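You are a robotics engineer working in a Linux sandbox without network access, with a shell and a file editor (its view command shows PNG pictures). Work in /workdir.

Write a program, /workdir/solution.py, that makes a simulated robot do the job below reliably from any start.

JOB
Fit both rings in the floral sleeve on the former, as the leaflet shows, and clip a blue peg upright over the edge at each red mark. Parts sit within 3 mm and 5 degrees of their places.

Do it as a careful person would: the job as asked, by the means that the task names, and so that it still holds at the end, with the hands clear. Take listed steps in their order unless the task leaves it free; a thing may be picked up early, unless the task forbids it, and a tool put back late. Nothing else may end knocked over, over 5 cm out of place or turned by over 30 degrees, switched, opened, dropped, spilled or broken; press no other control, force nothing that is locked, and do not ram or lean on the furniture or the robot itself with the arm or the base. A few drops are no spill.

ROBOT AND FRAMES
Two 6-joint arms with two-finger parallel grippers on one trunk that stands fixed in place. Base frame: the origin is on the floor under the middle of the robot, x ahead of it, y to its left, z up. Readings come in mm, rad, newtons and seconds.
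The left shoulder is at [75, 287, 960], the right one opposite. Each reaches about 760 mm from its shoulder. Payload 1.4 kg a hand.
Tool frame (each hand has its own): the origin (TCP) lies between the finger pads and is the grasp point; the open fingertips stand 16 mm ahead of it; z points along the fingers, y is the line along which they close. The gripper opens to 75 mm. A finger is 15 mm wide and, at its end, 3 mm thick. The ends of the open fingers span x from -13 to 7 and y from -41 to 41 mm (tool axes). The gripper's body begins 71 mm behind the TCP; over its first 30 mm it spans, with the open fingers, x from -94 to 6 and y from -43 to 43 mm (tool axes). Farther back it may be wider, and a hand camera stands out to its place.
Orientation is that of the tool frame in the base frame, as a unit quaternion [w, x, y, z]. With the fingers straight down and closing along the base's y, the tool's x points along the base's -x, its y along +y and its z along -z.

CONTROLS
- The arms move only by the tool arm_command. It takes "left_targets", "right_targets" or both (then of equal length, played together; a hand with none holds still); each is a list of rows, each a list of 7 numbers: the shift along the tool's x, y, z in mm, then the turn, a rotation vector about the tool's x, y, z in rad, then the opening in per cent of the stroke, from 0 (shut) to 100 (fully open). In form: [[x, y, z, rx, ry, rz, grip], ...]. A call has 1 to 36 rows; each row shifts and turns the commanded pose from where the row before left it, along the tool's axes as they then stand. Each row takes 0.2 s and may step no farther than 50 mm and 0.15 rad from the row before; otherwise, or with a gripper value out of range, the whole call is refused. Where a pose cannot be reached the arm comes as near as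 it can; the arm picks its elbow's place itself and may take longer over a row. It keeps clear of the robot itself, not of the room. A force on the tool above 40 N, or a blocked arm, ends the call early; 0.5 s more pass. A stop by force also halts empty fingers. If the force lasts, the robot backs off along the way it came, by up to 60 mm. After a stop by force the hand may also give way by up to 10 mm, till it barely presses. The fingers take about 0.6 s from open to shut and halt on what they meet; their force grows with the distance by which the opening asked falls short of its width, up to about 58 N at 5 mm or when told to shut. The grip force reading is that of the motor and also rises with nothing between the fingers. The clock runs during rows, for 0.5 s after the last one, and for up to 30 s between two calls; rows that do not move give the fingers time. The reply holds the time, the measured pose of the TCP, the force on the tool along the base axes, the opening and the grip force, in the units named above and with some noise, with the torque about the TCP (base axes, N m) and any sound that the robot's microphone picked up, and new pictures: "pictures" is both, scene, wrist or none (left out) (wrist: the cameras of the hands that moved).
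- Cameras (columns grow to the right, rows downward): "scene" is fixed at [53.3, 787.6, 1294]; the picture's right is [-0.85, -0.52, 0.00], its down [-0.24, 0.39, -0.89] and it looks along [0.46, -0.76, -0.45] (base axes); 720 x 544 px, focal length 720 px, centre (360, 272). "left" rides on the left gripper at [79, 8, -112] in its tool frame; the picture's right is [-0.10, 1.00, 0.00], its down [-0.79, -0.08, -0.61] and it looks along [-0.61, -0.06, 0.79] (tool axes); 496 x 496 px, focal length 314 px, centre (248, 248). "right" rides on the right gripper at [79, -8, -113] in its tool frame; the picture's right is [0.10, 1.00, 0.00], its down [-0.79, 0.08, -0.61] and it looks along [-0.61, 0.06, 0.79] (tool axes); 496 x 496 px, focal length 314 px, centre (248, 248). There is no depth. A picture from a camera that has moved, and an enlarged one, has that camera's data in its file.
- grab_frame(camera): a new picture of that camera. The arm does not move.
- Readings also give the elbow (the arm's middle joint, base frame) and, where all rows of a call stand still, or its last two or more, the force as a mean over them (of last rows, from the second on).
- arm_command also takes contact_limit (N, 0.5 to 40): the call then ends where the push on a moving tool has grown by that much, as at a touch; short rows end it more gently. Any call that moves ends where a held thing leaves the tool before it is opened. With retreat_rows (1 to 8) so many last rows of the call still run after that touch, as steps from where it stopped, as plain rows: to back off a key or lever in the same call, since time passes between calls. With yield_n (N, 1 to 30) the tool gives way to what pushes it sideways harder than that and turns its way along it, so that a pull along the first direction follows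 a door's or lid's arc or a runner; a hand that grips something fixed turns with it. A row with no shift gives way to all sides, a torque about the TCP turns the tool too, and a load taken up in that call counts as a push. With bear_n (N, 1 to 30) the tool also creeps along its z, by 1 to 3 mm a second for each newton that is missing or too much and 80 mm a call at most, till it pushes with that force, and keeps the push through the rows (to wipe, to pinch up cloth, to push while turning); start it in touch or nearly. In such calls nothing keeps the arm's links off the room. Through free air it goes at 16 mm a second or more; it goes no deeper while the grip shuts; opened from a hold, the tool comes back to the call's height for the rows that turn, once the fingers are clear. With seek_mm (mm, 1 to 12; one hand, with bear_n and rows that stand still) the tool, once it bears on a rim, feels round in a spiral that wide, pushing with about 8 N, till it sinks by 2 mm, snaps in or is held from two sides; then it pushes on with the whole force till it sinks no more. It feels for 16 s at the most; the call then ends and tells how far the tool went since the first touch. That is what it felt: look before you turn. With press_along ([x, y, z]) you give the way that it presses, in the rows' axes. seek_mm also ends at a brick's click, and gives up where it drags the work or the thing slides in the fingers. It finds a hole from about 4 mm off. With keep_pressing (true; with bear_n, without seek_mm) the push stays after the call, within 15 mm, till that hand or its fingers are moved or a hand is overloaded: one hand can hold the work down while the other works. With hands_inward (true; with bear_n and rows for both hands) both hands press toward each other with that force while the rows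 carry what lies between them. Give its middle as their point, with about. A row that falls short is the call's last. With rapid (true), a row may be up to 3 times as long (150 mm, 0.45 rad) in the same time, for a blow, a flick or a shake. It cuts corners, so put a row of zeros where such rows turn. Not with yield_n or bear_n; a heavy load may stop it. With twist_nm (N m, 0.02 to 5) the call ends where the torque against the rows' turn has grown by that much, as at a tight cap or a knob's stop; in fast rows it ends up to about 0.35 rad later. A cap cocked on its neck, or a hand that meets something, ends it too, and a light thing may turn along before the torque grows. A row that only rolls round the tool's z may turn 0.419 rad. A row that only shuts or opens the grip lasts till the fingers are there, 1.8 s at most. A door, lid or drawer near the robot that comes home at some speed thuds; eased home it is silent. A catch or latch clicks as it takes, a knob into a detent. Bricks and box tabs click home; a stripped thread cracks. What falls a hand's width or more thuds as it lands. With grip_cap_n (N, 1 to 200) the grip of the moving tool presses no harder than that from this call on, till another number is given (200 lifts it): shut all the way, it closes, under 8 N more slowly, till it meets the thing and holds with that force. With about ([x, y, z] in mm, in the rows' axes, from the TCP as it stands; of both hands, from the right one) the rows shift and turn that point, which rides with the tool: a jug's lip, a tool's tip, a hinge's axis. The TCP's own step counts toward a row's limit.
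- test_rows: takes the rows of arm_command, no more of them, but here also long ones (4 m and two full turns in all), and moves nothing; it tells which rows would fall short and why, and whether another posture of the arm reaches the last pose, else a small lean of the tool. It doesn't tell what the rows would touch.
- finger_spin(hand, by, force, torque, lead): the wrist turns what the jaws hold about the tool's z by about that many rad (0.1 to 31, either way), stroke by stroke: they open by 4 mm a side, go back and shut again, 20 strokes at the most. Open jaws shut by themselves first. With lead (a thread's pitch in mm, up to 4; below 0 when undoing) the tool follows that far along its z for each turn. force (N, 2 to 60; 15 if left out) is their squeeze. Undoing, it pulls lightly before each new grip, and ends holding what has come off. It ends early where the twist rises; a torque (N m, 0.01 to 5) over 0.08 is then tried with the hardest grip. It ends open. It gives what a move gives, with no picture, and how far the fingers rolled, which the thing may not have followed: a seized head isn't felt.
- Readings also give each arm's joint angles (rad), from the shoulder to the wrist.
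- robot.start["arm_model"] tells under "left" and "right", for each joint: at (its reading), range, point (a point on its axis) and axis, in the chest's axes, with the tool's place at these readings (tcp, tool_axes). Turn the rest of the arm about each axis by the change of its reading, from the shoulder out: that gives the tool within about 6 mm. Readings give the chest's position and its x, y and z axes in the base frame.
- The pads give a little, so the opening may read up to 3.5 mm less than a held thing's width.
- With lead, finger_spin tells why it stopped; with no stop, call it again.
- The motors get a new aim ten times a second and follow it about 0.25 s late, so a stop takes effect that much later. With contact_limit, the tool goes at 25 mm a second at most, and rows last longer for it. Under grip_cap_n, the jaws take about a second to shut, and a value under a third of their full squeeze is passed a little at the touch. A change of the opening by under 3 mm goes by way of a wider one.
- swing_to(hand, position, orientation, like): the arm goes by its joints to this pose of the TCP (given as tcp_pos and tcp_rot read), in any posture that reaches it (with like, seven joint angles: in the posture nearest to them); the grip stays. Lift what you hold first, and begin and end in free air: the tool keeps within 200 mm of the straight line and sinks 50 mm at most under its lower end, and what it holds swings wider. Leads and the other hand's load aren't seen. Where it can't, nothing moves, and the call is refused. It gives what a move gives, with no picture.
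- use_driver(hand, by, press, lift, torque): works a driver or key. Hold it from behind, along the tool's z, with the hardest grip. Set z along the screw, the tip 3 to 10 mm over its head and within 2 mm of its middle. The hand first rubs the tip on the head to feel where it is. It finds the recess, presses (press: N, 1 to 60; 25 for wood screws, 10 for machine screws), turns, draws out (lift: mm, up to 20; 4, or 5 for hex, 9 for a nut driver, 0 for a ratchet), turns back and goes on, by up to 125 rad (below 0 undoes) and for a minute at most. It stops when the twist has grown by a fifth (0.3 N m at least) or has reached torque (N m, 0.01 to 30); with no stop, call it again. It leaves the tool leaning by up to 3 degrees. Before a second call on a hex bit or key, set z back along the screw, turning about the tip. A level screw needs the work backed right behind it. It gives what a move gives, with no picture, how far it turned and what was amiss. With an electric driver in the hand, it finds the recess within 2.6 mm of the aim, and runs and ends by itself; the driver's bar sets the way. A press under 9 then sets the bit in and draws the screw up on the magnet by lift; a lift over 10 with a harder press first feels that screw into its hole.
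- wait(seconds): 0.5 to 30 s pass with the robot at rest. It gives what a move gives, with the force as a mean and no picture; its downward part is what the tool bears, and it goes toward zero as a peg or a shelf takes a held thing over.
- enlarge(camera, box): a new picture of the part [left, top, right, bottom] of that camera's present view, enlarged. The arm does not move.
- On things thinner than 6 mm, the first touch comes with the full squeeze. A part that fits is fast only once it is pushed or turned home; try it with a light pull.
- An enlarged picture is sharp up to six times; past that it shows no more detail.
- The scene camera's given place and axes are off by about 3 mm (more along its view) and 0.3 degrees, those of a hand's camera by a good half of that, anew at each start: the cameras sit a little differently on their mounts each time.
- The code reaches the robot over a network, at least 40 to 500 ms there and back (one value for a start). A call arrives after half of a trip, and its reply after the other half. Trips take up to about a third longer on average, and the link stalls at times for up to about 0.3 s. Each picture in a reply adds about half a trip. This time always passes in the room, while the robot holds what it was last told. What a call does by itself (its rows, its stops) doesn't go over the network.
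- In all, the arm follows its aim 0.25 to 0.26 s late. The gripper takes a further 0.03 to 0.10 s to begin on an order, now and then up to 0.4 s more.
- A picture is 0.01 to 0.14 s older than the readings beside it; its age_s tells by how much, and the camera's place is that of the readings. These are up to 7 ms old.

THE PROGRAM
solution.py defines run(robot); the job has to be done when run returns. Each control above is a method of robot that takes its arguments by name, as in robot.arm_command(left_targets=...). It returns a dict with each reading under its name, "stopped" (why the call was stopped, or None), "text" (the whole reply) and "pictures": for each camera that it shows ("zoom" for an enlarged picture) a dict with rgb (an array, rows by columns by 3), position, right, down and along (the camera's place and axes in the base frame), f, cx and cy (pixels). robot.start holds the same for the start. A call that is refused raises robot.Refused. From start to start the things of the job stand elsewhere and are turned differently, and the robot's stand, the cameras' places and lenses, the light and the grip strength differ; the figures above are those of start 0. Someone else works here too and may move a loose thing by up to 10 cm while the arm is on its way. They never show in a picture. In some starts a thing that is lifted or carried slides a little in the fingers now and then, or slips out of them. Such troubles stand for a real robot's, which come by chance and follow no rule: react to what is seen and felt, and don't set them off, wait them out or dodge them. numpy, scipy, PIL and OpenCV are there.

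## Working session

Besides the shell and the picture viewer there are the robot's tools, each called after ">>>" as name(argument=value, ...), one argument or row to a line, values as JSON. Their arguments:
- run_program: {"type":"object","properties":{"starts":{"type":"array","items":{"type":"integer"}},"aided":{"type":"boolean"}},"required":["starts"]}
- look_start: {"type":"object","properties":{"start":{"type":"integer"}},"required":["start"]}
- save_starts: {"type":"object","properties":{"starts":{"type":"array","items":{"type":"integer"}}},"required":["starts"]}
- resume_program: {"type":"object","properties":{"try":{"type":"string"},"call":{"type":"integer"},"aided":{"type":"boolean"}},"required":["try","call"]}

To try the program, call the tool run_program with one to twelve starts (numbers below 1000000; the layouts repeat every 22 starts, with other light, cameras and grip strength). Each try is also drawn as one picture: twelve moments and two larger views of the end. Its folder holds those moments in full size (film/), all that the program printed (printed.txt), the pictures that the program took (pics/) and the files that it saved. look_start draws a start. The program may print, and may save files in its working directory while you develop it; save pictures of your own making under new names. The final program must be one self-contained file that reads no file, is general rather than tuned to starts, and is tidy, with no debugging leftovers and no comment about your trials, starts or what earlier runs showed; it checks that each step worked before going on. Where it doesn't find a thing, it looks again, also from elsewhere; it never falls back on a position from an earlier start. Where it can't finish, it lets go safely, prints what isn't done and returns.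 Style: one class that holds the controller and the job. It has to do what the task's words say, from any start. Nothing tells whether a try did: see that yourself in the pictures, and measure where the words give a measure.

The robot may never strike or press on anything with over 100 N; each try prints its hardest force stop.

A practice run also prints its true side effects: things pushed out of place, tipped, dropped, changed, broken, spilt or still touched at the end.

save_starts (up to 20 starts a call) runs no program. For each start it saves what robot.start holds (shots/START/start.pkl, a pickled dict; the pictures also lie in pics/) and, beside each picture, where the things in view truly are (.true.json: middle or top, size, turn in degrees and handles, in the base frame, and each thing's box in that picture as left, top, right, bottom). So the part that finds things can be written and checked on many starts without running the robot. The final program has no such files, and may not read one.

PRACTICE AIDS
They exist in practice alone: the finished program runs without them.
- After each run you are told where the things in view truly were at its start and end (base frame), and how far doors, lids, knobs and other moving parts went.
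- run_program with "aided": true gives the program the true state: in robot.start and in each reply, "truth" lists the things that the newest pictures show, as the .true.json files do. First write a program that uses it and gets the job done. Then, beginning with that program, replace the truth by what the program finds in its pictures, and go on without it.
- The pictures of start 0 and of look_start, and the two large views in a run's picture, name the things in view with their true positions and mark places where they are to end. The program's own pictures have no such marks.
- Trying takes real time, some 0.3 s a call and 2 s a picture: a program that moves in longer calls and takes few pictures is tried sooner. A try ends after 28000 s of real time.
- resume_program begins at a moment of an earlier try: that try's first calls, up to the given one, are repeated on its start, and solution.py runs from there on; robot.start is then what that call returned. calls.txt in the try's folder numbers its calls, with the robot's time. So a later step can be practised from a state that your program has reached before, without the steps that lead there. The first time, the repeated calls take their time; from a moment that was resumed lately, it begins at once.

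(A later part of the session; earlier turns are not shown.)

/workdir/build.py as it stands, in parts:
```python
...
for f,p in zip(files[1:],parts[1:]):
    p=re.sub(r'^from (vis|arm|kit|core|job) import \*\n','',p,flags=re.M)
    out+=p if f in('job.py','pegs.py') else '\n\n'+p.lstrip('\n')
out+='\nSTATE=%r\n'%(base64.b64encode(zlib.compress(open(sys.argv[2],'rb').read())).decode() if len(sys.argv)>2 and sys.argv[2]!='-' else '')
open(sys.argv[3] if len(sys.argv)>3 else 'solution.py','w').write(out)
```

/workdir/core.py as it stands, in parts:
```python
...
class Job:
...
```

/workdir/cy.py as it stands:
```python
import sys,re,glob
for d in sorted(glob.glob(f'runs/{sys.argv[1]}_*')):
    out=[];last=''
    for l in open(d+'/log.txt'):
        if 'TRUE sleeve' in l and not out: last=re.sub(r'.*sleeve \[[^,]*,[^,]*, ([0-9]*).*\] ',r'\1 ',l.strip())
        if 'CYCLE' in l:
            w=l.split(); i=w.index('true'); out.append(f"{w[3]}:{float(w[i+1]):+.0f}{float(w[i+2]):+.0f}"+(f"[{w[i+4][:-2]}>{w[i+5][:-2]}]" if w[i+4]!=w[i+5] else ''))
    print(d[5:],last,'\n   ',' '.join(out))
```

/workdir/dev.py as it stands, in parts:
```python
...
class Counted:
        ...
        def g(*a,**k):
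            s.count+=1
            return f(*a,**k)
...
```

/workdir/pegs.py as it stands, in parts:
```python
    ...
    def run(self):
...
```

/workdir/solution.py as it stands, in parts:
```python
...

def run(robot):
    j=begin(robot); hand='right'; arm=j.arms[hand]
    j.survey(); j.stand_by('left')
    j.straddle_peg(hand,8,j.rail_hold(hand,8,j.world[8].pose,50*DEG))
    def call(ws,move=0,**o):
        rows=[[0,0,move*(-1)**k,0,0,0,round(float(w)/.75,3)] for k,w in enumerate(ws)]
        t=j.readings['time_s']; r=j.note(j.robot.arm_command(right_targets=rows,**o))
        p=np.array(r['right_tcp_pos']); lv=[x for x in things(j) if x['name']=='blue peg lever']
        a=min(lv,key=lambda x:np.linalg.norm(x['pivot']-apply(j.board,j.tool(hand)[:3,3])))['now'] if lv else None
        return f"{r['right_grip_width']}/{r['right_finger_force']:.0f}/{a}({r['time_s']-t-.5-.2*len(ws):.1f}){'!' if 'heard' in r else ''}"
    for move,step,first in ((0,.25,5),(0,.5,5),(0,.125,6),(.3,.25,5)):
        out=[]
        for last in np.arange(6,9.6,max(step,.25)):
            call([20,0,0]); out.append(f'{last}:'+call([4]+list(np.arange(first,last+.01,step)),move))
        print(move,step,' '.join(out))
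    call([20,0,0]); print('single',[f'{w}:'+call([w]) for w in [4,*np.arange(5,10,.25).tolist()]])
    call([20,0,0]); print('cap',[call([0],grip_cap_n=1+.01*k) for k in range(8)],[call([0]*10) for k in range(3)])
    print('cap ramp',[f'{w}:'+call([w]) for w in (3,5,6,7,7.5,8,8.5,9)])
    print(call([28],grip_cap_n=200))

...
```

```bash
cd /workdir && cat > final.py <<'E'
import re,ast
files=['vis.py','arm.py','kit.py','core.py','job.py','pegs.py']
parts=[open(f).read() for f in files]
out=parts[0]
for f,p in zip(files[1:],parts[1:]):
    p=re.sub(r'^from (vis|arm|kit|core|job) import \*\n','',p,flags=re.M)
    out+=p if f in('job.py','pegs.py') else '\n\n'+p.lstrip('\n')
out=re.sub(r'^\s*self\.debug\w*\(.*\)\n','',out,flags=re.M)
out+='\n\ndef run(robot):\n    Job(robot).run()\n'
assert 'debug' not in out
ast.parse(out)
open('solution.py','w').write(out)
print(len(out.splitlines()),'lines')
E
python3 final.py; head -30 solution.py; cat arm.py; cat tl.py; ls runs | tail -60 | tr '\n' ' '
```

```text
1868 lines
from types import SimpleNamespace as Rec

import cv2
import numpy as np
from scipy.linalg import block_diag
from scipy.spatial import ConvexHull
from scipy.spatial.transform import Rotation

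cv2.setNumThreads(1)
DEG = np.pi / 180
X, Y, Z = np.eye(3)


# ---------------------------------------------------------------- poses (4 x 4 matrices)

def unit(v):
    return v / np.maximum(np.linalg.norm(v, axis=-1, keepdims=True), 1e-9)


def turn(vector):
    """Rotation matrix of a rotation vector."""
    x, y, z = vector
    angle = np.sqrt(x * x + y * y + z * z)
    if angle < 1e-9:
        return np.eye(3)
    k = np.array([[0, -z, y], [z, 0, -x], [-y, x, 0]]) / angle
    return np.eye(3) + np.sin(angle) * k + (1 - np.cos(angle)) * k @ k


def rotvec(matrix):
from vis import *

JOINTS = [0, 1, 3, 4, 5, 6]


def tool_axes(heading, tilt, roll=0.0):
    """Fingers leaning by tilt from straight down toward heading, closing level when roll is zero."""
    return turn(Z * heading) @ turn(Y * (np.pi - tilt)) @ turn(Z * roll)


def make_chain(start, hand):
    model = start['arm_model'][hand]
    chest = pose(start['chest position'], Rotation.from_matrix(np.array(start['chest axes']).T).as_matrix())
    tool = pose(model['tcp'], Rotation.from_matrix(np.array(model['tool_axes']).T).as_matrix())
    chain = Rec(at=np.array(model['at'])[JOINTS], limits=np.array(model['range'])[JOINTS], tool=chest @ tool,
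                points=apply(chest, np.array(model['point'])[JOINTS]),
                axes=unit(np.array(model['axis'])[JOINTS]) @ chest[:3, :3].T)
    return chain


def forward(chain, q):
    """The tool's pose and its Jacobian at these joint angles."""
    moved, points, axes = np.eye(4), [], []
    for point, axis, angle in zip(chain.points, chain.axes, q - chain.at):
        points.append(moved[:3, :3] @ point + moved[:3, 3])
        axes.append(moved[:3, :3] @ axis)
        spin = turn(axis * angle)
        moved = moved @ pose(point - spin @ point, spin)
    tool = moved @ chain.tool
    return tool, np.r_[np.cross(axes, tool[:3, 3] - np.array(points)).T, np.transpose(axes)]


def arm_shape(chain, tool, lengths=None):
    """Joint angles, up to each joint's sign and zero, that put the tool there, and the reach to spare."""
    wrist = apply(tool, chain.wrist)
    heading = np.arctan2(*(wrist - chain.points[0])[1::-1])
    out, side = spoke(heading), spoke(heading + np.pi / 2)
    z = tool[:3, 2]
    pitch, swing = np.arctan2(z[2], z @ out), np.arcsin(np.clip(z @ side, -1, 1))
    hinge = np.cos(pitch) * Z - np.sin(pitch) * out
    roll = np.arctan2(tool[:3, 1] @ hinge, -tool[:3, 0] @ hinge)
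    upper, fore, link, shoulder = chain.lengths
    x = (wrist - chain.points[0]) @ out - shoulder - link * np.cos(pitch)
    y = wrist[2] - chain.points[1][2] - link * np.sin(pitch)
    spare = upper + fore - np.hypot(x, y)
    x, y = unit(np.array([x, y])) * (upper + fore - max(spare, 3))    # the elbow is never quite straightened
    span = np.hypot(x, y)
    rise = np.arctan2(y, x) + np.arccos(np.clip((upper ** 2 + span ** 2 - fore ** 2) / (2 * upper * span), -1, 1))
    fall = np.arctan2(y - upper * np.sin(rise), x - upper * np.cos(rise))
    return np.array([heading, rise, fall - rise, wrap(pitch - fall), swing, roll]), spare


def calibrate_chain(chain):
    p, a = chain.points, chain.axes
    wrist = p[4] + a[4] * ((p[5] - p[4]) @ a[4])
    chain.wrist = apply(inv(chain.tool), wrist)
    chain.lengths = [np.linalg.norm(v) for v in (p[2] - p[1], p[3] - p[2], wrist - p[3], (p[1] - p[0])[:2])]
    shape = arm_shape(chain, chain.tool)[0]
    chain.signs = np.sign(arm_shape(chain, forward(chain, chain.at + 0.02)[0])[0] - shape)
    chain.zero = chain.at - chain.signs * shape
    return chain


def inverse(chain, tool):
    """Joint angles for the pose, the reach to spare (mm) and the least room to a joint limit (rad)."""
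    shape, spare = arm_shape(chain, tool)
    q = chain.zero + chain.signs * shape
    return q, spare, np.minimum(q - chain.limits[:, 0], chain.limits[:, 1] - q).min()
# timeline of sleeve height: prints step at which the true sleeve z changes
import sys,re
for run in sys.argv[1:]:
    print('==',run); step='';z=829;ev=[];last='';sunk=[]
    for l in open(f'runs/{run}/log.txt'):
        if '#####' in l:
            if 'EXP' in l and 'EXP' not in step: print('  END',last.strip()[:150])
            step=l.split('#####')[1].strip()[:22]; sunk=[]
        elif 'SUNK' in l: sunk.append(re.search(r'up (\[[^]]*\])',l)[1])
        elif 'TRUE sleeve [' in l:
            n=float(re.search(r'sleeve \[[^,]*,[^,]*, ([0-9.]*)',l)[1]); last=l
            if abs(n-z)>1.5: print('  JUMP',l.split(']')[0],step,z,'->',n,sunk)
            elif n!=z: ev.append(f'{n-829:+.0f}@{step.replace("clip_peg","peg").replace("turn_former","turn")[:12]}')
            z=n
    print('  ',' | '.join(ev)); 
    if 'EXP' not in step: print('  END',last.strip()[:150])
024_start0 024_start1 024_start11 024_start13 024_start14 024_start16 024_start17 024_start2 024_start3 024_start4 024_start8 024_start9 025_start0 025_start17 025_start4 026_start0 026_start1 026_start11 026_start9 027_start0 027_start1 028_start0 028_start1 029_start1 030_start0 030_start1 030_start11 030_start9 031_start11 032_start11 033_start0 033_start1 033_start11 033_start14 033_start2 033_start3 034_start1 035_start0 035_start1 035_start11 035_start2 035_start3 035_start4 035_start8 035_start9 036_start13 036_start2 036_start3 036_start9 037_start3 038_start0 038_start10 038_start13 038_start17 038_start2 038_start3 038_start5 038_start9 039_start3 040_start3 
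```

```bash
cd /workdir && tail -5 solution.py && python3 tl.py 033_start0 033_start1 033_start11 033_start14 033_start2 033_start3 035_start0 035_start1 035_start11 035_start2 035_start3 035_start4 035_start8 035_start9 036_start13 036_start2 036_start3 036_start9 2>&1 | grep -v '^   [+-]' | cut -c1-190; python3 cy.py 038 | tail -30 | cut -c1-200
```

```text
        print('Not done: ' + '; '.join(amiss) + '.' if amiss else 'Done.')


def run(robot):
    Job(robot).run()
== 033_start0
  JUMP [213 t281 clip_peg left 5 829.0 -> 831.0 ['[-0.7  0.2 -0.7]']
  JUMP [436 t614 clip_peg left 2 834.0 -> 840.0 ['[-0.   1.   2.1]', '[ 0.3  1.1 -1.5]', '[ 0.  -0.3 -0.8]', '[ 0.5  0.9 -0.3]']
  JUMP [468 t666 clip_peg right 3 840.0 -> 843.0 ['[ 0.5 -0.1  3.7]', '[0.8 0.5 0. ]']
  END [473 t672] TRUE sleeve [634.0, 37.0, 843.0] ring [635.  41. 888.] 0:+14.5 1:+8.5 2:+7.5 3:+5.5 4:+18.5 5:+19.5 6:+20.5 7:+18.5 8:+18.5
== 033_start1
  JUMP [342 t389 clip_peg right 0 830.0 -> 835.0 ['[-1.   0.1  2.7]', '[-1.5  0.3  0. ]']
  END [459 t512] TRUE sleeve [680.0, -59.0, 836.0] ring [683. -59. 889.] 0:+3.5 1:+4.5 4:+8.5 5:+6.5 6:+3.5 7:+3.5 8:+3.5
== 033_start11
  END [511 t595] TRUE sleeve [684.0, 42.0, 833.0] ring [685.  40. 889.] 0:+3.5 1:+3.5 2:+2.5 3:+4.5 4:+3.5 5:+3.5 6:+1.5 7:+4.5 8:+3.5
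  JUMP [597 t673 EXP -5 0 834.0 -> 836.0 ['[-2.   0.3 -0.5]']
== 033_start14
  JUMP [275 t810 turn_former left 2 2.1 829.0 -> 834.0 ['[-261.4   80.6 -142.9]']
  JUMP [294 t881 turn_former left 2 2.1 834.0 -> 829.0 ['[-261.4   80.6 -142.9]', '[-190.6   56.8  119.7]']
   
  END [311 t894] TRUE sleeve [685.0, -113.0, 829.0] ring [ 685. -112.  889.] 4:-0.5
== 033_start2
  END [408 t531] TRUE sleeve [635.0, -8.0, 831.0] ring [635. -10. 889.] 0:+0.5 1:+1.5 2:+0.5 3:+0.5 4:+0.5 5:+2.5 6:+1.5 7:+3.5 8:+1.5
== 033_start3
  JUMP [366 t427 clip_peg right 1 830.0 -> 834.0 ['[-0.4  0.5 -0.5]']
  END [427 t509] TRUE sleeve [533.0, -108.0, 834.0] ring [ 535. -109.  888.] 0:+5.5 1:+4.5 2:+3.5 3:+5.5 4:+7.5 5:+5.5 6:+4.5 7:+3.5 8:+2.5
  JUMP [498 t574 EXP -3 -2 835.0 -> 837.0 ['[ 0.2  2.2 -0.9]']
  JUMP [508 t582 EXP -5 0 837.0 -> 842.0 ['[-1.1  0.2  0. ]']
== 035_start0
  END [480 t688] TRUE sleeve [634.0, 42.0, 832.0] ring [635.  40. 889.] 0:+1.5 1:+3.5 2:+0.5 3:+4.5 4:+2.5 5:+2.5 6:+1.5 7:+2.5 8:+1.5
  JUMP [598 t837 EXP 6 833.0 -> 835.0 ['[ 0.4 -0.   1.9]', '[-1.1  0.  -0.4]']
== 035_start1
  END [414 t509] TRUE sleeve [685.0, -58.0, 832.0] ring [686. -59. 889.] 0:+1.5 1:+3.5 2:+3.5 3:+2.5 4:+4.5 5:+1.5 6:+2.5 7:+2.5 8:+3.5
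== 035_start11
  END [541 t640] TRUE sleeve [685.0, 42.0, 833.0] ring [686.  40. 889.] 0:+1.5 1:+2.5 2:+1.5 3:+2.5 4:+4.5 5:+4.5 6:+3.5 7:+2.5 8:+0.5
  JUMP [699 t804 EXP 10 835.0 -> 845.0 ['[-0.7  0.8 -1. ]']
== 035_start2
  END [435 t569] TRUE sleeve [635.0, -8.0, 832.0] ring [635. -10. 889.] 0:+1.5 1:+1.5 2:+3.5 3:+3.5 4:+3.5 5:+1.5 6:+2.5 7:+0.5 8:+0.5
  JUMP [623 t785 EXP 13 834.0 -> 836.0 ['[-1.3  1.5 -0.1]']
== 035_start3
  JUMP [308 t371 clip_peg right 0 830.0 -> 838.0 ['[-1.1  0.2 -0.3]']
  END [415 t516] TRUE sleeve [534.0, -107.0, 840.0] ring [ 537. -110.  890.] 0:+14.5 1:+2.5 2:+1.5 3:+0.5 4:+19.5 5:+10.5 6:+7.5 7:+5.5 8:+5.5
== 035_start4
  END [498 t760] TRUE sleeve [635.0, -58.0, 831.0] ring [635. -59. 888.] 0:+2.5 1:+1.5 2:+2.5 3:+2.5 4:+2.5 5:+1.5 6:+3.5 7:+2.5 8:+2.5
== 035_start8
  END [484 t691] TRUE sleeve [685.0, -58.0, 832.0] ring [686. -59. 889.] 0:+3.5 1:+2.5 2:+2.5 3:+2.5 4:+2.5 5:+3.5 6:+1.5 7:+2.5 8:+0.5
== 035_start9
  JUMP [319 t492 clip_peg right 0 830.0 -> 834.0 ['[0.1 0.2 0.9]']
  JUMP [370 t570 clip_peg right 1 835.0 -> 852.0 ['[ 1.4 -0.5  1.3]', '[ 0.9 -1.  -1.4]']
  JUMP [390 t596 clip_peg right 1 853.0 -> 850.0 ['[ 1.4 -0.5  1.3]', '[ 0.9 -1.  -1.4]']
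  END [474 t735] TRUE sleeve [581.0, -109.0, 841.0] ring [ 583. -109.  888.] 0:+7.5 1:+5.5 2:+3.5 3:+1.5 4:+15.5 5:+15.5 6:+15.5 7:+15.5 8:+8.5
== 036_start13
  JUMP [333 t386 clip_peg right 0 830.0 -> 834.0 ['[-1.2 -0.1 -0.4]']
  JUMP [365 t426 clip_peg right 1 834.0 -> 848.0 ['[0.2 0.6 1.4]']
  END [447 t514] TRUE sleeve [628.0, -61.0, 845.0] ring [632. -59. 888.] 0:+9.5 1:+2.5 4:+23.5 5:+20.5 6:+14.5 7:+8.5 8:+6.5
== 036_start2
  END [470 t605] TRUE sleeve [634.0, -8.0, 832.0] ring [634. -10. 888.] 0:+2.5 1:+4.5 2:+0.5 3:+3.5 4:+4.5 5:+3.5 6:+1.5 7:+1.5 8:+3.5
== 036_start3
  JUMP [310 t369 clip_peg right 0 830.0 -> 835.0 ['[0.2 1.  0.1]']
  END [402 t492] TRUE sleeve [533.0, -108.0, 836.0] ring [ 534. -111.  889.] 0:+6.5 1:+5.5 2:+3.5 3:+5.5 4:+8.5 5:+5.5 6:+5.5 7:+3.5 8:+4.5
== 036_start9
  JUMP [248 t375 clip_peg right 7 829.0 -> 831.0 ['[ 0.1 -0.6 -0.2]']
  END [421 t659] TRUE sleeve [584.0, -109.0, 833.0] ring [ 585. -110.  888.] 0:+2.5 1:+1.5 2:+2.5 3:+3.5 4:+4.5 5:+4.5 6:+5.5 7:+0.5 8:+3.5
038_start0 834 0:-0.5 4:+3.5 5:+2.5 6:+0.5 7:-0.5 8:+1.5 
    
038_start10 830 0:-2.5 4:-0.5 5:-2.5 6:-1.5 7:-1.5 8:-2.5 
    0:-4-2 1:-4-4 2:-2-2[1>2] 3:-2-2[2>3] 4:-2-2 5:-2-2 6:-4-4[3>4] 7:-2-2 8:-2+4[4>12]
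038_start13 834 0:-0.5 4:+4.5 5:+2.5 6:+1.5 7:+1.5 8:+1.5 
    
038_start17 830 0:-2.5 4:-0.5 5:-0.5 6:+0.5 7:-3.5 8:-1.5 
    0:-2-2 1:-2-2 2:-2-2[1>2] 3:-2-2 4:-2-0 5:-2-2 6:-4-2 7:-2-2 8:-0-0[3>4] 9:-0+2[4>7]
038_start2 830 0:-2.5 4:-1.5 5:-1.5 6:-1.5 7:-2.5 8:-2.5 
    0:-2-2 1:-4-4 2:-4-4[1>2] 3:-4-4 4:-2-2 5:-4-2 6:-2-2 7:-2-2 8:-4-4 9:-2-2 10:-2-2 11:-2-2 12:-2-2 13:+0+2 14:+2+0 15:+2+2[4>5]
038_start3 830 0:-3.5 4:-0.5 5:+0.5 6:-0.5 7:-2.5 8:-1.5 
    0:-4-4 1:-2-2 2:-0-0 3:-2-2 4:-2+6[3>11]
038_start5 830 0:-2.5 4:-1.5 5:-1.5 6:-1.5 7:-2.5 8:-1.5 
    0:-2-2 1:-4-4 2:-0-2 3:-2-2[1>2] 4:-2-2 5:-2-2 6:-0-2 7:-2-0[2>3] 8:-2+4[3>8]
038_start9 840 0:+6.5 4:+20.5 5:+9.5 6:+7.5 7:+3.5 8:+3.5 
    0:-2+6[1>11]
```

>>> run_program(
  starts=[3],
)

```text
start 3: the program ran to its end; ended at 582 s after 494 calls; force stops 0; side effects: none; picture: runs/041_start3/film.png
truly, at the start (base frame, mm): plain ring middle [429.0, 235.0, 767.0], turned -90.0 degrees; floral sleeve middle [534.0, 80.0, 807.0], turned -90.0 degrees; spoked ring middle [529.0, -350.0, 773.0], turned -90.0 degrees; blue peg middle [362.0, -246.0, 806.0], turned 0.0 degrees; blue peg middle [362.0, -277.0, 806.0], turned 0.0 degrees; blue peg middle [362.0, -308.0, 806.0], turned 0.0 degrees; blue peg middle [362.0, -339.0, 806.0], turned 0.0 degrees; blue peg middle [362.0, -370.0, 806.0], turned 0.0 degrees; blue peg middle [362.0, -401.0, 806.0], turned 0.0 degrees; blue peg middle [362.0, -432.0, 806.0], turned 0.0 degrees; blue peg middle [362.0, -463.0, 806.0], turned 0.0 degrees; blue peg middle [362.0, -494.0, 806.0], turned 0.0 degrees; blue peg lever middle [354.0, -339.0, 803.0], turned to 9.7 degrees (shut 0.0, open 15.0); blue peg lever middle [354.0, -308.0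, 803.0], turned to 9.7 degrees (shut 0.0, open 15.0); blue peg lever middle [354.0, -370.0, 803.0], turned to 9.7 degrees (shut 0.0, open 15.0); blue peg lever middle [354.0, -277.0, 803.0], turned to 9.7 degrees (shut 0.0, open 15.0)
truly, at the end (base frame, mm): plain ring middle [535.0, -109.0, 775.0], turned -140.0 degrees; floral sleeve middle [518.0, -115.0, 838.0], turned -124.0 degrees; spoked ring middle [514.0, -115.0, 878.0], turned -84.0 degrees; blue peg middle [490.0, -41.0, 898.0], turned 8.0 degrees; blue peg middle [542.0, -45.0, 905.0], turned 1.0 degrees; blue peg middle [580.0, -82.0, 916.0], turned -7.0 degrees; blue peg middle [583.0, -135.0, 924.0], turned 9.0 degrees; blue peg middle [554.0, -180.0, 923.0], turned 0.0 degrees; blue peg middle [502.0, -194.0, 917.0], turned 2.0 degrees; blue peg middle [455.0, -173.0, 911.0], turned -7.0 degrees; blue peg middle [431.0, -122.0, 911.0], turned -23.0 degrees; blue peg lever middle [460.0, -168.0, 908.0], turned to 2.2 degrees (shut 0.0, open 15.0); blue peg lever middle [493.0, -48.0, 896.0], turned to 8.6 degrees (shut 0.0, open 15.0); blue peg lever middle [503.0, -187.0, 914.0], turned to 2.1 degrees (shut 0.0, open 15.0); blue peg lever middle [539.0, -51.0, 902.0], turned to 8.6 degrees (shut 0.0, open 15.0); blue peg lever middle [438.0, -122.0, 908.0], turned to 2.1 degrees (shut 0.0, open 15.0)
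truly, parts that move: blue peg lever turns from 0 (shut) to 15 (open) degrees: 9.7 at the start, 9.5 to 9.7 on the way, 9.5 at the end; blue peg lever turns from 0 (shut) to 15 (open) degrees: 9.7 at the start, 9.5 to 9.7 on the way, 9.5 at the end; blue peg lever turns from 0 (shut) to 15 (open) degrees: 9.7 at the start, 9.5 to 9.7 on the way, 9.5 at the end; blue peg lever turns from 0 (shut) to 15 (open) degrees: 9.7 at the start, 9.6 to 9.7 on the way, 9.6 at the end; blue peg lever turns from 0 (shut) to 15 (open) degrees: 9.7 at the start, 9.5 to 9.7 on the way, 9.5 at the end; blue peg lever turns from 0 (shut) to 15 (open) degrees: 9.6 at the start, 9.5 to 9.6 on the way, 9.5 at the end; blue peg lever turns from 0 (shut) to 15 (open) degrees: 9.6 at the start, 9.6 to 9.6 on the way, 9.6 at the end; blue peg lever turns from 0 (shut) to 15 (open) degrees: 9.6 at the start, 9.5 to 9.6 on the way, 9.5 at the end
clip_peg: the sleeve has left its seat
clip_peg: a peg does not get down over the edge
clip_peg: the spoked ring has left its seat
clip_peg: a peg is not in its place
clip_peg: a peg is not in its place
The job is given up.
Not done: the sleeve is not in its place; the spoked ring is not in its place; the peg at mark 5 sits amiss; the peg at mark 6 sits amiss; the peg at mark 7 sits amiss; the peg at mark 8 sits amiss; the peg at mark 9 sits amiss; the peg at mark 1 sits amiss.
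```

```bash
cd /workdir && cat mf.py; grep -E 'LEVERS|#####|TRUE' runs/038_start3/log.txt | tail -75 | cut -c1-170
```

```text
def run(robot):
    j=begin(robot)
    key=int(np.asarray(robot.start['pictures']['left']['rgb']).astype(int).sum())
    depth=[-2.5]
    place=Job.peg_place
    def peg_place(self,mark,lean=PEG_CLIPPED/2):
        p=place(self,mark,lean); p[2,3]=RIM+PEG_RISE+depth[0]; return p
    Job.peg_place=peg_place
    grip=Job.check_grip
    def check_grip(self,hand,name,a,b):
        grip(self,hand,name,a,b)
        if name=='post' and len(self.clipped)==4 and key%4==0: self.debug('HOLDING'); self.note(self.robot.wait(seconds=10))
    Job.check_grip=check_grip
    for step in j.steps():
        j.debug_step(step); j.attempt(*step)
        if len(j.clipped)==6: break
    if _tl[1]>832: return
    hand,mark='right',0; arm=j.arms[hand]; peg=j.clipped[mark]
    tilt=j.peg_tilt(hand,yaw_of(j.peg_place(mark))).tilt
    j.lift_peg(hand,peg,peg_pinch(-np.pi/2,tilt),8); del j.clipped[mark]
    def true_z():
        t=[x for x in things(j) if x['name']=='blue peg']; p=apply(j.board,j.carried(hand).pose[:3,3])
        return min(t,key=lambda x:np.linalg.norm(x['centre']-p))['centre'][2]-905.5
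    try:
        for k in range(26):
            depth[0]=-2.5 if k<13 else 1.5
            j.debug('##### EXP',k); z=_tl[1]
            if k%3==0: j.unsure_hold(hand,1.5,2); j.watch(hand,j.peg_place(mark)[:3,3]*[.5,.5,.9],200,own=False)
            j.seat_peg(hand,mark,False)
            z0=true_z(); est=j.carried(hand).pose[2,3]-RIM-PEG_RISE
            j.set_grip(hand,28); z1=true_z()
            j.debug('CYCLE',k,'est',est,'true',z0,z1,'sleeve',z-829,_tl[1]-829)
            if _tl[1]>z+2 or _tl[1]>835: break
            arm.load.pose=inv(j.tool(hand))@raised(j.carried(hand).pose,0.6*(z1+RIM+PEG_RISE-j.carried(hand).pose[2,3]))
            j.rise(hand,8,shut=True)
            if j.width(hand)<3: break
    except Trouble as t: print(t)
[266 t308] LEVERS 4:10.8 5:9.6 6:9.5 7:11.6 | turn_former travel follow play
[271 t312] TRUE sleeve [533.0, -110.0, 830.0] ring [ 533. -109.  888.] 4:-1.5 5:-0.5 6:-0.5 7:-3.5
[271 t314] LEVERS 4:10.7 5:9.5 6:9.5 7:11.7 | run attempt turn_former set_grip
[272 t314] TRUE sleeve [535.0, -109.0, 830.0] ring [ 535. -109.  888.] 3:-1.5 4:-0.5 5:-0.5 6:-3.5
[272 t316] LEVERS 4:10.6 5:9.5 6:9.5 7:11.5 | attempt turn_former follow play
[275 t318] ##### clip_peg right 8
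[276 t318] TRUE sleeve [535.0, -109.0, 830.0] ring [ 535. -109.  888.] 4:-1.5 5:-0.5 6:-0.5 7:-3.5
[283 t333] TRUE sleeve [535.0, -109.0, 830.0] ring [ 535. -109.  888.] 4:-1.5 5:-0.5 6:-0.5 7:-3.5 8:+27.5
[283 t338] LEVERS 5:9.5 6:9.5 7:11.5 | bring_peg travel follow play
[284 t338] TRUE sleeve [535.0, -109.0, 830.0] ring [ 535. -109.  888.] 4:-1.5 5:-0.5 6:-0.5 7:-3.5 8:+28.5
[287 t339] TRUE sleeve [535.0, -109.0, 830.0] ring [ 535. -109.  888.] 4:-1.5 5:-0.5 6:-0.5 7:-3.5 8:+14.5
[288 t340] TRUE sleeve [535.0, -109.0, 830.0] ring [ 535. -109.  888.] 4:-1.5 5:-0.5 6:-0.5 7:-3.5 8:+15.5
[289 t341] TRUE sleeve [535.0, -109.0, 830.0] ring [ 535. -109.  888.] 4:-1.5 5:-0.5 6:-0.5 7:-3.5 8:+19.5
[290 t342] TRUE sleeve [535.0, -109.0, 830.0] ring [ 535. -109.  888.] 4:-1.5 5:-0.5 6:-0.5 7:-3.5 8:+21.5
[291 t343] TRUE sleeve [535.0, -109.0, 830.0] ring [ 535. -109.  888.] 4:-1.5 5:-0.5 6:-0.5 7:-3.5 8:+18.5
[295 t345] TRUE sleeve [535.0, -109.0, 830.0] ring [ 535. -109.  888.] 4:-1.5 5:-0.5 6:-0.5 7:-3.5 8:+17.5
[296 t346] TRUE sleeve [535.0, -109.0, 830.0] ring [ 535. -109.  888.] 4:-1.5 5:-0.5 6:-0.5 7:-3.5 8:+18.5
[299 t348] TRUE sleeve [535.0, -109.0, 830.0] ring [ 535. -109.  888.] 4:-1.5 5:-0.5 6:-0.5 7:-3.5 8:-2.5
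[300 t350] TRUE sleeve [535.0, -109.0, 830.0] ring [ 535. -109.  888.] 4:-0.5 5:+0.5 6:-0.5 7:-3.5 8:-2.5
[300 t351] LEVERS 5:9.4 6:9.3 7:10.9 8:11.8 | clip_peg release_peg let_go set_grip
[304 t354] ##### clip_peg right 0
[311 t364] TRUE sleeve [535.0, -109.0, 830.0] ring [ 535. -109.  888.] 0:+28.5 4:-0.5 5:+0.5 6:-0.5 7:-3.5 8:-2.5
[311 t369] LEVERS 6:9.3 7:10.9 8:11.8 | bring_peg travel follow play
[315 t370] TRUE sleeve [535.0, -109.0, 830.0] ring [ 535. -109.  888.] 0:+13.5 4:-0.5 5:+0.5 6:-0.5 7:-3.5 8:-2.5
[316 t372] TRUE sleeve [535.0, -109.0, 830.0] ring [ 535. -109.  888.] 0:+18.5 4:-0.5 5:+0.5 6:-0.5 7:-3.5 8:-2.5
[320 t374] TRUE sleeve [534.0, -109.0, 830.0] ring [ 535. -109.  888.] 0:-1.5 4:-0.5 5:+0.5 6:-0.5 7:-2.5 8:-2.5
[320 t376] LEVERS 6:9.3 7:10.9 8:11.9 | seat_peg sink follow play
[321 t376] TRUE sleeve [535.0, -109.0, 830.0] ring [ 535. -109.  888.] 0:-1.5 4:-0.5 5:+0.5 6:-0.5 7:-2.5 8:-1.5
[321 t377] LEVERS 0:12.8 6:9.4 7:10.6 8:11.4 | clip_peg release_peg let_go set_grip
[333 t386] TRUE sleeve [534.0, -109.0, 830.0] ring [ 535. -109.  888.] 0:+4.5 4:-0.5 5:+0.5 6:-0.5 7:-2.5 8:-1.5
[333 t387] LEVERS 6:9.3 7:10.7 8:11.6 | lift_peg rise follow play
[333 t387] ##### EXP 0
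[336 t388] TRUE sleeve [534.0, -109.0, 830.0] ring [ 535. -109.  888.] 0:+3.5 4:-0.5 5:+0.5 6:-0.5 7:-2.5 8:-1.5
[336 t389] LEVERS 6:9.3 7:10.8 8:11.7 | seat_peg settle follow play
[337 t389] TRUE sleeve [534.0, -109.0, 830.0] ring [ 535. -109.  888.] 0:-3.5 4:-0.5 5:+0.5 6:-0.5 7:-2.5 8:-1.5
[337 t391] LEVERS 6:9.3 7:10.8 8:11.8 | seat_peg sink follow play
[338 t391] TRUE sleeve [535.0, -109.0, 830.0] ring [ 535. -109.  888.] 0:-3.5 4:-0.5 5:+0.5 6:-0.5 7:-2.5 8:-1.5
[338 t392] LEVERS 0:13.7 6:9.3 7:10.5 8:11.3 | _run_code <module> run set_grip
[339 t392] TRUE sleeve [534.0, -109.0, 831.0] ring [ 536. -109.  888.] 0:+3.5 4:-0.5 5:+1.5 6:+0.5 7:-2.5 8:-1.5
[339 t393] LEVERS 6:9.2 7:10.6 8:11.5 | run rise follow play
[339 t393] ##### EXP 1
[340 t393] TRUE sleeve [534.0, -109.0, 831.0] ring [ 536. -109.  888.] 0:+4.5 4:-0.5 5:+1.5 6:+0.5 7:-2.5 8:-1.5
[341 t394] TRUE sleeve [534.0, -109.0, 831.0] ring [ 535. -108.  888.] 0:-2.5 4:-0.5 5:+1.5 6:+0.5 7:-2.5 8:-1.5
[342 t395] TRUE sleeve [535.0, -109.0, 831.0] ring [ 535. -108.  888.] 0:-1.5 4:+0.5 5:+1.5 6:+0.5 7:-1.5 8:-0.5
[342 t396] LEVERS 0:12.4 6:9.4 7:10.2 8:10.7 | _run_code <module> run set_grip
[343 t396] TRUE sleeve [534.0, -109.0, 831.0] ring [ 536. -108.  888.] 0:+7.5 4:+0.5 5:+1.5 6:+0.5 7:-1.5 8:-0.5
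[343 t397] LEVERS 6:9.2 7:10.5 8:11.3 | run rise follow play
[343 t397] ##### EXP 2
[344 t397] TRUE sleeve [534.0, -109.0, 831.0] ring [ 536. -108.  889.] 0:+6.5 4:+0.5 5:+1.5 6:+0.5 7:-1.5 8:-0.5
[344 t398] LEVERS 6:9.2 7:10.5 8:11.4 | seat_peg settle follow play
[345 t398] TRUE sleeve [534.0, -109.0, 831.0] ring [ 535. -108.  888.] 0:-0.5 4:+0.5 5:+1.5 6:+0.5 7:-1.5 8:-1.5
[345 t399] LEVERS 6:9.2 7:10.5 8:11.3 | seat_peg sink follow play
[346 t399] TRUE sleeve [535.0, -109.0, 831.0] ring [ 535. -108.  888.] 0:-0.5 4:+0.5 5:+1.5 6:+0.5 7:-1.5 8:-0.5
[346 t400] LEVERS 0:11.8 6:9.2 7:10.3 8:10.9 | _run_code <module> run set_grip
[347 t400] TRUE sleeve [534.0, -109.0, 831.0] ring [ 535. -108.  888.] 0:+5.5 4:+0.5 5:+1.5 6:+0.5 7:-1.5 8:-0.5
[347 t401] LEVERS 6:9.2 7:10.3 8:11.0 | run rise follow play
[347 t401] ##### EXP 3
[348 t401] TRUE sleeve [534.0, -109.0, 831.0] ring [ 535. -108.  888.] 0:+7.5 4:+0.5 5:+1.5 6:+0.5 7:-1.5 8:-0.5
[350 t402] TRUE sleeve [534.0, -109.0, 831.0] ring [ 535. -108.  888.] 0:+2.5 4:+0.5 5:+1.5 6:+0.5 7:-1.5 8:-0.5
[350 t404] LEVERS 6:9.2 7:10.3 8:11.1 | seat_peg settle follow play
[351 t404] TRUE sleeve [534.0, -109.0, 831.0] ring [ 535. -108.  888.] 0:+2.5 4:+0.5 5:+2.5 6:+0.5 7:-1.5 8:-0.5
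[351 t404] LEVERS 6:9.1 7:10.3 8:11.1 | seat_peg settle follow play
[352 t404] TRUE sleeve [534.0, -109.0, 832.0] ring [ 535. -108.  888.] 0:-1.5 4:+0.5 5:+2.5 6:+0.5 7:-1.5 8:-0.5
[352 t406] LEVERS 6:9.1 7:10.4 8:11.2 | seat_peg sink follow play
[353 t406] TRUE sleeve [534.0, -109.0, 831.0] ring [ 535. -108.  888.] 0:-1.5 4:+0.5 5:+2.5 6:+0.5 7:-1.5 8:-0.5
[353 t407] LEVERS 0:12.4 6:9.1 7:10.2 8:10.9 | _run_code <module> run set_grip
[354 t407] TRUE sleeve [534.0, -109.0, 832.0] ring [ 535. -108.  889.] 0:+6.5 4:+0.5 5:+2.5 6:+1.5 7:-1.5 8:-0.5
[354 t408] LEVERS 6:9.1 7:10.3 8:11.1 | run rise follow play
[354 t408] ##### EXP 4
[355 t408] TRUE sleeve [534.0, -109.0, 832.0] ring [ 535. -108.  889.] 0:+5.5 4:+0.5 5:+2.5 6:+1.5 7:-1.5 8:-0.5
[356 t409] TRUE sleeve [534.0, -109.0, 832.0] ring [ 535. -108.  888.] 0:+6.5 4:+0.5 5:+2.5 6:+1.5 7:-1.5 8:-0.5
[357 t410] TRUE sleeve [534.0, -109.0, 832.0] ring [ 535. -108.  889.] 0:-1.5 4:+0.5 5:+2.5 6:+1.5 7:-1.5 8:-0.5
[357 t411] LEVERS 6:9.0 7:10.3 8:11.1 | seat_peg sink follow play
[358 t411] TRUE sleeve [533.0, -110.0, 840.0] ring [ 535. -106.  890.] 0:+5.5 4:+11.5 5:+9.5 6:+5.5 7:+1.5 8:+3.5
[358 t412] LEVERS 0:9.6 6:9.1 7:9.9 8:9.4 | _run_code <module> run set_grip
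```

```bash
cd /workdir/toy && ls && wc -l *.py && cat sc.py && cat toy.py 2>/dev/null | head -150
```

```text
MUJOCO_LOG.TXT
a.txt
b.txt
gl.py
sc.py
toy.py
tr.py
tr2.py
   29 gl.py
   24 sc.py
   57 toy.py
   17 tr.py
   23 tr2.py
  150 total
from toy import *
from multiprocessing import Pool
np.set_printoptions(precision=2,suppress=True,linewidth=200)
def one(a):
    seed,o=a; o=dict(o); n,speed,lift,bias,sig=o.pop('n',6),o.pop('speed',125),o.pop('lift',1.5),o.pop('bias',(0,0,0)),o.pop('sig',.8)
    rng=np.random.default_rng(seed); m=model(n,rng,err=rng.normal(0,sig,3)+bias,**o); d=mujoco.MjData(m)
    marks=[4,5,6,7,8,0,1,2,3][:n]
    for k in marks: d.joint(f'j{k}').qpos=(15 if k==marks[-1] else 11)*D
    for s in(1,-1): d.joint(f'f{s}').qpos=.0033
    d.qpos[2]+=lift/1e3; d.ctrl[:]=.0028
    z=lambda:(d.body('sleeve').xpos[2]-.077)*1e3
    dt=m.opt.timestep; m.opt.timestep=dt/6; mujoco.mj_step(m,d,int(.08/m.opt.timestep)); m.opt.timestep=dt
    mujoco.mj_step(m,d,int(.1/dt)); z0=z(); t0=d.time
    for i in range(int((8/speed+.3)/dt)):
        d.ctrl[:]=min((6+i*dt*speed),28)/2e3; mujoco.mj_step(m,d)
        if d.time<t0: return z0-lift,20
    return z0-lift,z()-z0
if __name__=='__main__':
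    base=dict(solimp='0.99 0.999 0.001',arm=2e-5,damp=3e-3,mesh=False,th=1); base.update(eval(sys.argv[3]) if len(sys.argv)>3 else {})
    with Pool(2) as p:
        for o in eval(sys.argv[1]):
            t=time.time(); r=np.array(p.map(one,[(s,{**base,**o}) for s in range(int(sys.argv[2]))]))
            ok=r[:,0]<.7
            print(o,'early',(~ok).sum(),'jumps',(r[ok,1]>1).sum(),'/',ok.sum(),np.sort(r[ok,1])[-5:].round(1),f'{time.time()-t:.0f}s',flush=True)
import numpy as np, mujoco, sys, time
from scipy.spatial.transform import Rotation as R
D=np.pi/180
def quat(r): x,y,z,w=r.as_quat(); return f'{w} {x} {y} {z}'
def model(n,rng,mesh=True,seg=36,th=0.6,dt=0.002,solref=0.004,solimp='0.95 0.99 0.001',mu=0.8,imp=10,torque=0.06,ccd=True,noslip=0,cone='elliptic',arm=1e-6,damp=1e-3,condim=3,iters=100,err=(0,0,0),mpeg=0.003,msl=0.02):
    half=[(0.2,-35),(3.1,-39.6),(4.7,-39.6),(6,-37),(6,33),(4.2,33),(0.2,0)]
    def verts(s): return ' '.join(f'{s*x/1e3} {y/1e3} {z/1e3}' for x,z in half for y in(-4.5,4.5))
    def geoms(s):
        if mesh: return f'<geom type="mesh" mesh="h{s}" mass="{mpeg}"/>'
        return f'<geom type="box" size=".0029 .0045 .02" pos="{s*.0031} 0 -.02" mass="{mpeg*.7}"/><geom type="box" size=".0009 .0045 .0165" pos="{s*.0051} 0 .0165" mass="{mpeg*.3}"/>'
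    x=f'''<mujoco><compiler angle="radian"/><option timestep="{dt}" integrator="implicitfast" cone="{cone}" impratio="{imp}" noslip_iterations="{noslip}" iterations="{iters}"><flag multiccd="{'enable' if ccd else 'disable'}"/></option>
<default><geom solref="{solref} 1" solimp="{solimp}" friction="{mu} 0.005 0.0001" condim="{condim}"/></default>
<asset><mesh name="h1" vertex="{verts(1)}"/><mesh name="h-1" vertex="{verts(-1)}"/></asset><worldbody>
<geom type="cylinder" size=".088 .011" pos="0 0 .011"/>'''
    for k in range(3):
        for s in(-1,1):
            r=R.from_euler('z',k*120*D); p=r.apply([42,s*4.243,128])/1e3
            x+=f'<geom type="box" size=".0047 .003 .003" pos="{p[0]} {p[1]} {p[2]}" quat="{quat(r*R.from_euler("x",45*D))}"/>'
    x+='<body name="sleeve" pos="0 0 .077"><freejoint/>'; y0=rng.uniform(0,1)
    for k in range(seg):
        a=y0+k*2*np.pi/seg; r=(75-th/2)/1e3
        x+=f'<geom type="box" size="{th/2e3} {.075*np.tan(np.pi/seg)} .055" pos="{r*np.cos(a)} {r*np.sin(a)} 0" euler="0 0 {a}" mass="{msl/seg}"/>'
    x+='</body><body name="ring" pos="0 0 .1302"><freejoint/><geom type="cylinder" size=".02 .007" pos="0 0 .005" mass=".01"/>'
    for k in range(24):
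        a,b=k*15*D,(k+1)*15*D
        x+=f'<geom type="capsule" size=".0015" fromto="{.0717*np.cos(a)} {.0717*np.sin(a)} 0 {.0717*np.cos(b)} {.0717*np.sin(b)} 0" mass=".001"/>'
    for k in range(3): x+=f'<geom type="capsule" size=".0015" fromto="0 0 0 {.07*np.cos(k*120*D)} {.07*np.sin(k*120*D)} 0" mass=".003"/>'
    x+='</body>'
    for i,m in enumerate([4,5,6,7,8,0,1,2,3][:n]):
        new=i==n-1; a=(20+40*m)*D; r=R.from_euler('z',a)
        p=r.apply(np.array([74.3,0,156])+err if new else [74.85,rng.normal(0,.7),156+rng.normal(0,1)])/1e3
        r=r*R.from_rotvec(rng.normal(0,1,3)*([1,.7,2] if new else [1,0,0])*D)
        x+=f'''<body name="p{m}" pos="{p[0]} {p[1]} {p[2]}" quat="{quat(r*R.from_euler('y',(4-7.5)*D*new))}"><freejoint/>{geoms(1)}
<body><joint name="j{m}" axis="0 1 0" range="0 {15*D}" stiffness="{torque/(50*D)}" springref="{-40*D}" damping="{damp}" armature="{arm}" solreflimit="{solref} 1" solimplimit="{solimp}"/>{geoms(-1)}</body></body>'''
        if new:
            x+=f'<body pos="{p[0]} {p[1]} {p[2]}" quat="{quat(r*R.from_euler("y",4*D))}">'
            for s in(1,-1): x+=f'<body pos="{s*.002} 0 .031" gravcomp="1"><joint name="f{s}" type="slide" axis="{s} 0 0" damping="100" armature="1"/><geom type="box" size=".002 .008 .01" mass=".05" friction="1.2 .01 .001" condim="4" solref="0.008 1" solimp="0.95 0.99 0.001"/></body>'
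            x+='</body>'
    x+='</worldbody><actuator>'+''.join(f'<position joint="f{s}" kp="23000" forcerange="-58 58"/>' for s in(1,-1))+'</actuator></mujoco>'
    return mujoco.MjModel.from_xml_string(x)
def trial(n,seed,speed=125,trace=False,**o):
    rng=np.random.default_rng(seed); m=model(n,rng,err=rng.normal(0,.9,3),**o); d=mujoco.MjData(m)
    marks=[4,5,6,7,8,0,1,2,3][:n]
    for k in marks: d.joint(f'j{k}').qpos=(15 if k==marks[-1] else 10.5)*D
    for s in(1,-1): d.joint(f'f{s}').qpos=.0033
    z=lambda:(d.body('sleeve').xpos[2]-.077)*1e3
    mujoco.mj_step(m,d,int(.3/m.opt.timestep)); za=z(); mujoco.mj_step(m,d,int(.3/m.opt.timestep)); z0=z(); t0=d.time; top=0
    while d.time<t0+8/speed+.4:
        d.ctrl[:]=min((6+(d.time-t0)*speed),28)/2e3; mujoco.mj_step(m,d); top=min(top,d.contact.dist.min())
        if trace: print(round(d.time-t0,3),round(z(),2),d.ncon,round(d.contact.dist.min()*1e3,2),d.solver_niter[0])
        if d.time<t0: return 99,99,99,99
    return za,(z0-za)/.3,z()-z0,top*1e3
if __name__=='__main__':
    np.set_printoptions(precision=2,suppress=True,linewidth=200)
    for o in eval(sys.argv[1]):
        t=time.time(); r=np.array([trial(o.get('n',6),s,**{k:v for k,v in o.items() if k!='n'}) for s in range(int(sys.argv[2]))])
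        print(o,'start',np.median(r[:,0]).round(2),r[:,0].max().round(2),'creep',np.median(r[:,1]).round(3),'jump',np.sort(r[:,2])[-4:],'depth',r[:,3].min().round(2),f'{time.time()-t:.0f}s',flush=True)
```

```bash
cd /workdir && ls runs/024_start3 | grep -v '^L' ; ls runs/041_start3; cat > ta.py <<'E'
import glob,re,os,numpy as np
for d in sorted(glob.glob('runs/0[2-9]*'),key=lambda d:(int(d.split('start')[1]),d)):
    if not os.path.exists(d+'/log.txt'): continue
    L=open(d+'/log.txt').read().split('\n')
    if not any('clip_peg right 0' in l for l in L): continue
    i=[k for k,l in enumerate(L) if 'clip_peg right 0' in l][0]
    f=next((l for l in L[i:] if 'fetch' in l),''); g=next((l for l in L[i:] if '] grip' in l),'')
    z=829;J=[];step=''
    for l in L:
        if '#####' in l: step=l.split('#####')[1].strip().replace('clip_peg ','')[:9]
        if 'TRUE sleeve [' in l:
            n=float(re.search(r'sleeve \[[^,]*,[^,]*, ([0-9.]*)',l)[1])
            if abs(n-z)>1.5: J.append(f'{step}:{n-z:+.0f}')
            z=n
    p=[l for l in L if 'placed sleeve' in l]
    print(d[5:],f.split('] ')[-1],'|',g.split('] ')[-1],'|',J[:3],z,p[-1].split('sleeve')[1][:24] if p else '')
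E
python3 ta.py
```

```text
calls.txt
film.png
log.txt
printed.txt
sends.txt
solution.py
state_132_before_fit_spoked_ring.pkl
state_157_before_turn_former.pkl
state_167_before_clip_peg.pkl
state_33_before_fit_sleeve.pkl
state_6_before_fit_plain_ring.pkl
calls.txt
film
film.png
pics
printed.txt
solution.py
026_start0 fetch right 5 50.0 -80.0 | grip 5.4 57.9 | [] 833.0  [-0.73 -0.84  4.58] 1.1
030_start0 fetch right 5 50.0 -80.0 | grip 6.2 57.6 | ['right 0:+7'] 837.0  [-1.11  1.49  8.48] 3.4
033_start0 fetch right 5 50.0 -80.0 | grip 5.6 58.3 | ['left 5:+2', 'left 2:+6', 'right 3:+3'] 842.0  [-1.26 -4.27 14.4 ] 3.3
035_start0 fetch right 5 50.0 -80.0 | grip 6.4 57.9 | ['EXP 6:+2'] 835.0  [-0.17  0.5   2.44] 0.8
038_start0 fetch right 5 50.0 -80.0 | grip 6.4 57.8 | ['right 0:+4'] 834.0  [-2.49 -2.12  5.36] 1.6
024_start1 fetch right 3 50.0 -85.0 | grip 6.2 55.6 | [] 829  [-0.67  0.06  3.57] 1.3
026_start1 fetch right 3 50.0 -85.0 | grip 5.9 55.5 | ['turn_form:+2', 'turn_form:-2', 'right 3:+14'] 842.0  [-1.71  0.46  3.37] 0.9
030_start1 fetch right 3 50.0 -85.0 | grip 6.1 56.1 | [] 832.0  [-0.35  0.38  2.75] 0.9
033_start1 fetch right 3 50.0 -85.0 | grip 5.9 55.9 | ['right 0:+5'] 836.0  [-3.16 -0.26  7.27] 2.8
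035_start1 fetch right 3 50.0 -85.0 | grip 5.7 56.2 | [] 834.0  [-0.53  0.33  2.9 ] 0.8
024_start2 fetch right 5 48.0 -85.0 | grip 6.4 59.3 | [] 829  [-0.4   1.09  3.89] 1.1
033_start2 fetch right 5 48.0 -85.0 | grip 5.5 58.6 | [] 832.0  [-0.09  0.26  2.15] 0.6
035_start2 fetch right 5 48.0 -85.0 | grip 6.7 58.8 | ['EXP 13:+2'] 836.0  [-0.26  0.17  3.18] 0.9
036_start2 fetch right 5 48.0 -85.0 | grip 6.6 59.1 | [] 832.0  [-0.21  0.4   2.59] 0.5
038_start2 fetch right 5 48.0 -85.0 | grip 5.7 58.8 | [] 834.0  [-1.35 -0.24  1.01] 0.8
033_start3 fetch right 3 36.0 -85.0 | grip 6.0 50.2 | ['right 1:+4', 'EXP -3 -2:+2', 'EXP -5 0:+5'] 842.0  [-2.17  1.08  5.57] 1.9
035_start3 fetch right 3 36.0 -85.0 | grip 6.1 50.3 | ['right 0:+8'] 840.0  [0.47 0.95 1.51] 0.77 2
036_start3 fetch right 3 36.0 -85.0 | grip 6.1 49.6 | ['right 0:+5'] 836.0  [-0.24  0.11  6.86] 2.3
038_start3 fetch right 3 36.0 -85.0 | grip 6.0 50.0 | ['EXP 4:+8'] 840.0  [-0.91 -0.35  1.74] 0.1
024_start4 fetch right 3 44.0 -85.0 | grip 6.4 58.0 | [] 829  [-0.51 -0.49  3.65] 1.1
035_start4 fetch right 3 44.0 -85.0 | grip 6.3 57.8 | [] 834.0  [-0.56 -0.09  2.68] 0.7
038_start5 fetch right 3 42.0 -85.0 | grip 6.1 57.3 | ['EXP 8:+5'] 837.0  [-0.94 -0.56  0.57] 0.3
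035_start8 fetch right 3 52.0 -80.0 | grip 6.7 53.8 | [] 834.0  [-0.38  0.45  2.64] 0.9
026_start9 fetch right 3 36.0 -85.0 | grip 6.3 53.4 | [] 832.0  [-0.84  0.04  3.81] 1.0
030_start9 fetch right 3 36.0 -85.0 | grip 6.0 53.1 | [] 831.0  [-0.51  0.29  2.23] 0.8
035_start9 fetch right 3 36.0 -85.0 | grip 5.8 52.5 | ['right 0:+4', 'right 1:+17', 'right 1:-3'] 841.0  [-1.5   0.94  3.14] 0.3
036_start9 fetch right 3 36.0 -85.0 | grip 6.3 52.8 | ['right 7:+2'] 833.0  [-1.56  0.07  4.75] 1.0
038_start9 fetch right 3 36.0 -85.0 | grip 5.5 53.2 | ['EXP 0:+10'] 840.0  [-0.86  0.07  0.97] 0.5
038_start10 fetch right 3 36.0 -85.0 | grip 5.9 60.0 | ['EXP 8:+8'] 841.0  [-1.07 -0.02  0.06] 1.2
026_start11 fetch right 5 68.0 -80.0 | grip 6.8 51.1 | [] 832.0  [-0.43  1.84  4.19] 1.1
030_start11 fetch right 5 68.0 -80.0 | grip 6.9 51.1 | [] 833.0  [-0.28  0.82  4.83] 1.4
033_start11 fetch right 5 68.0 -80.0 | grip 5.0 50.7 | ['EXP -5 0:+2'] 837.0  [-0.13  1.08  4.16] 1.4
035_start11 HEARD thud fetch_peg slide_peg go follow play | grip 5.1 50.8 | ['EXP 10:+10'] 845.0  [-0.52  0.26  4.1 ] 1.3
024_start13 fetch right 3 42.0 -85.0 | grip 5.9 54.4 | [] 829  [-0.56  0.3   2.25] 0.7
036_start13 fetch right 3 42.0 -85.0 | grip 6.1 54.1 | ['right 0:+4', 'right 1:+14'] 845.0  [-0.79  0.51  3.14] 0.4
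038_start13 fetch right 3 42.0 -85.0 | grip 6.7 53.7 | ['right 0:+4'] 834.0  [-0.97 -0.03  1.82] 0.8
024_start14 fetch right 3 52.0 -85.0 | grip 6.2 55.1 | [] 829  [-0.81  0.02  3.28] 0.9
024_start17 fetch right 3 36.0 -85.0 | grip 5.9 54.8 | [] 829  [-0.62  0.14  2.65] 0.7
038_start17 fetch right 3 36.0 -85.0 | grip 5.8 55.0 | ['EXP 9:+3'] 836.0  [-1.02 -0.08  1.17] 0.4
```

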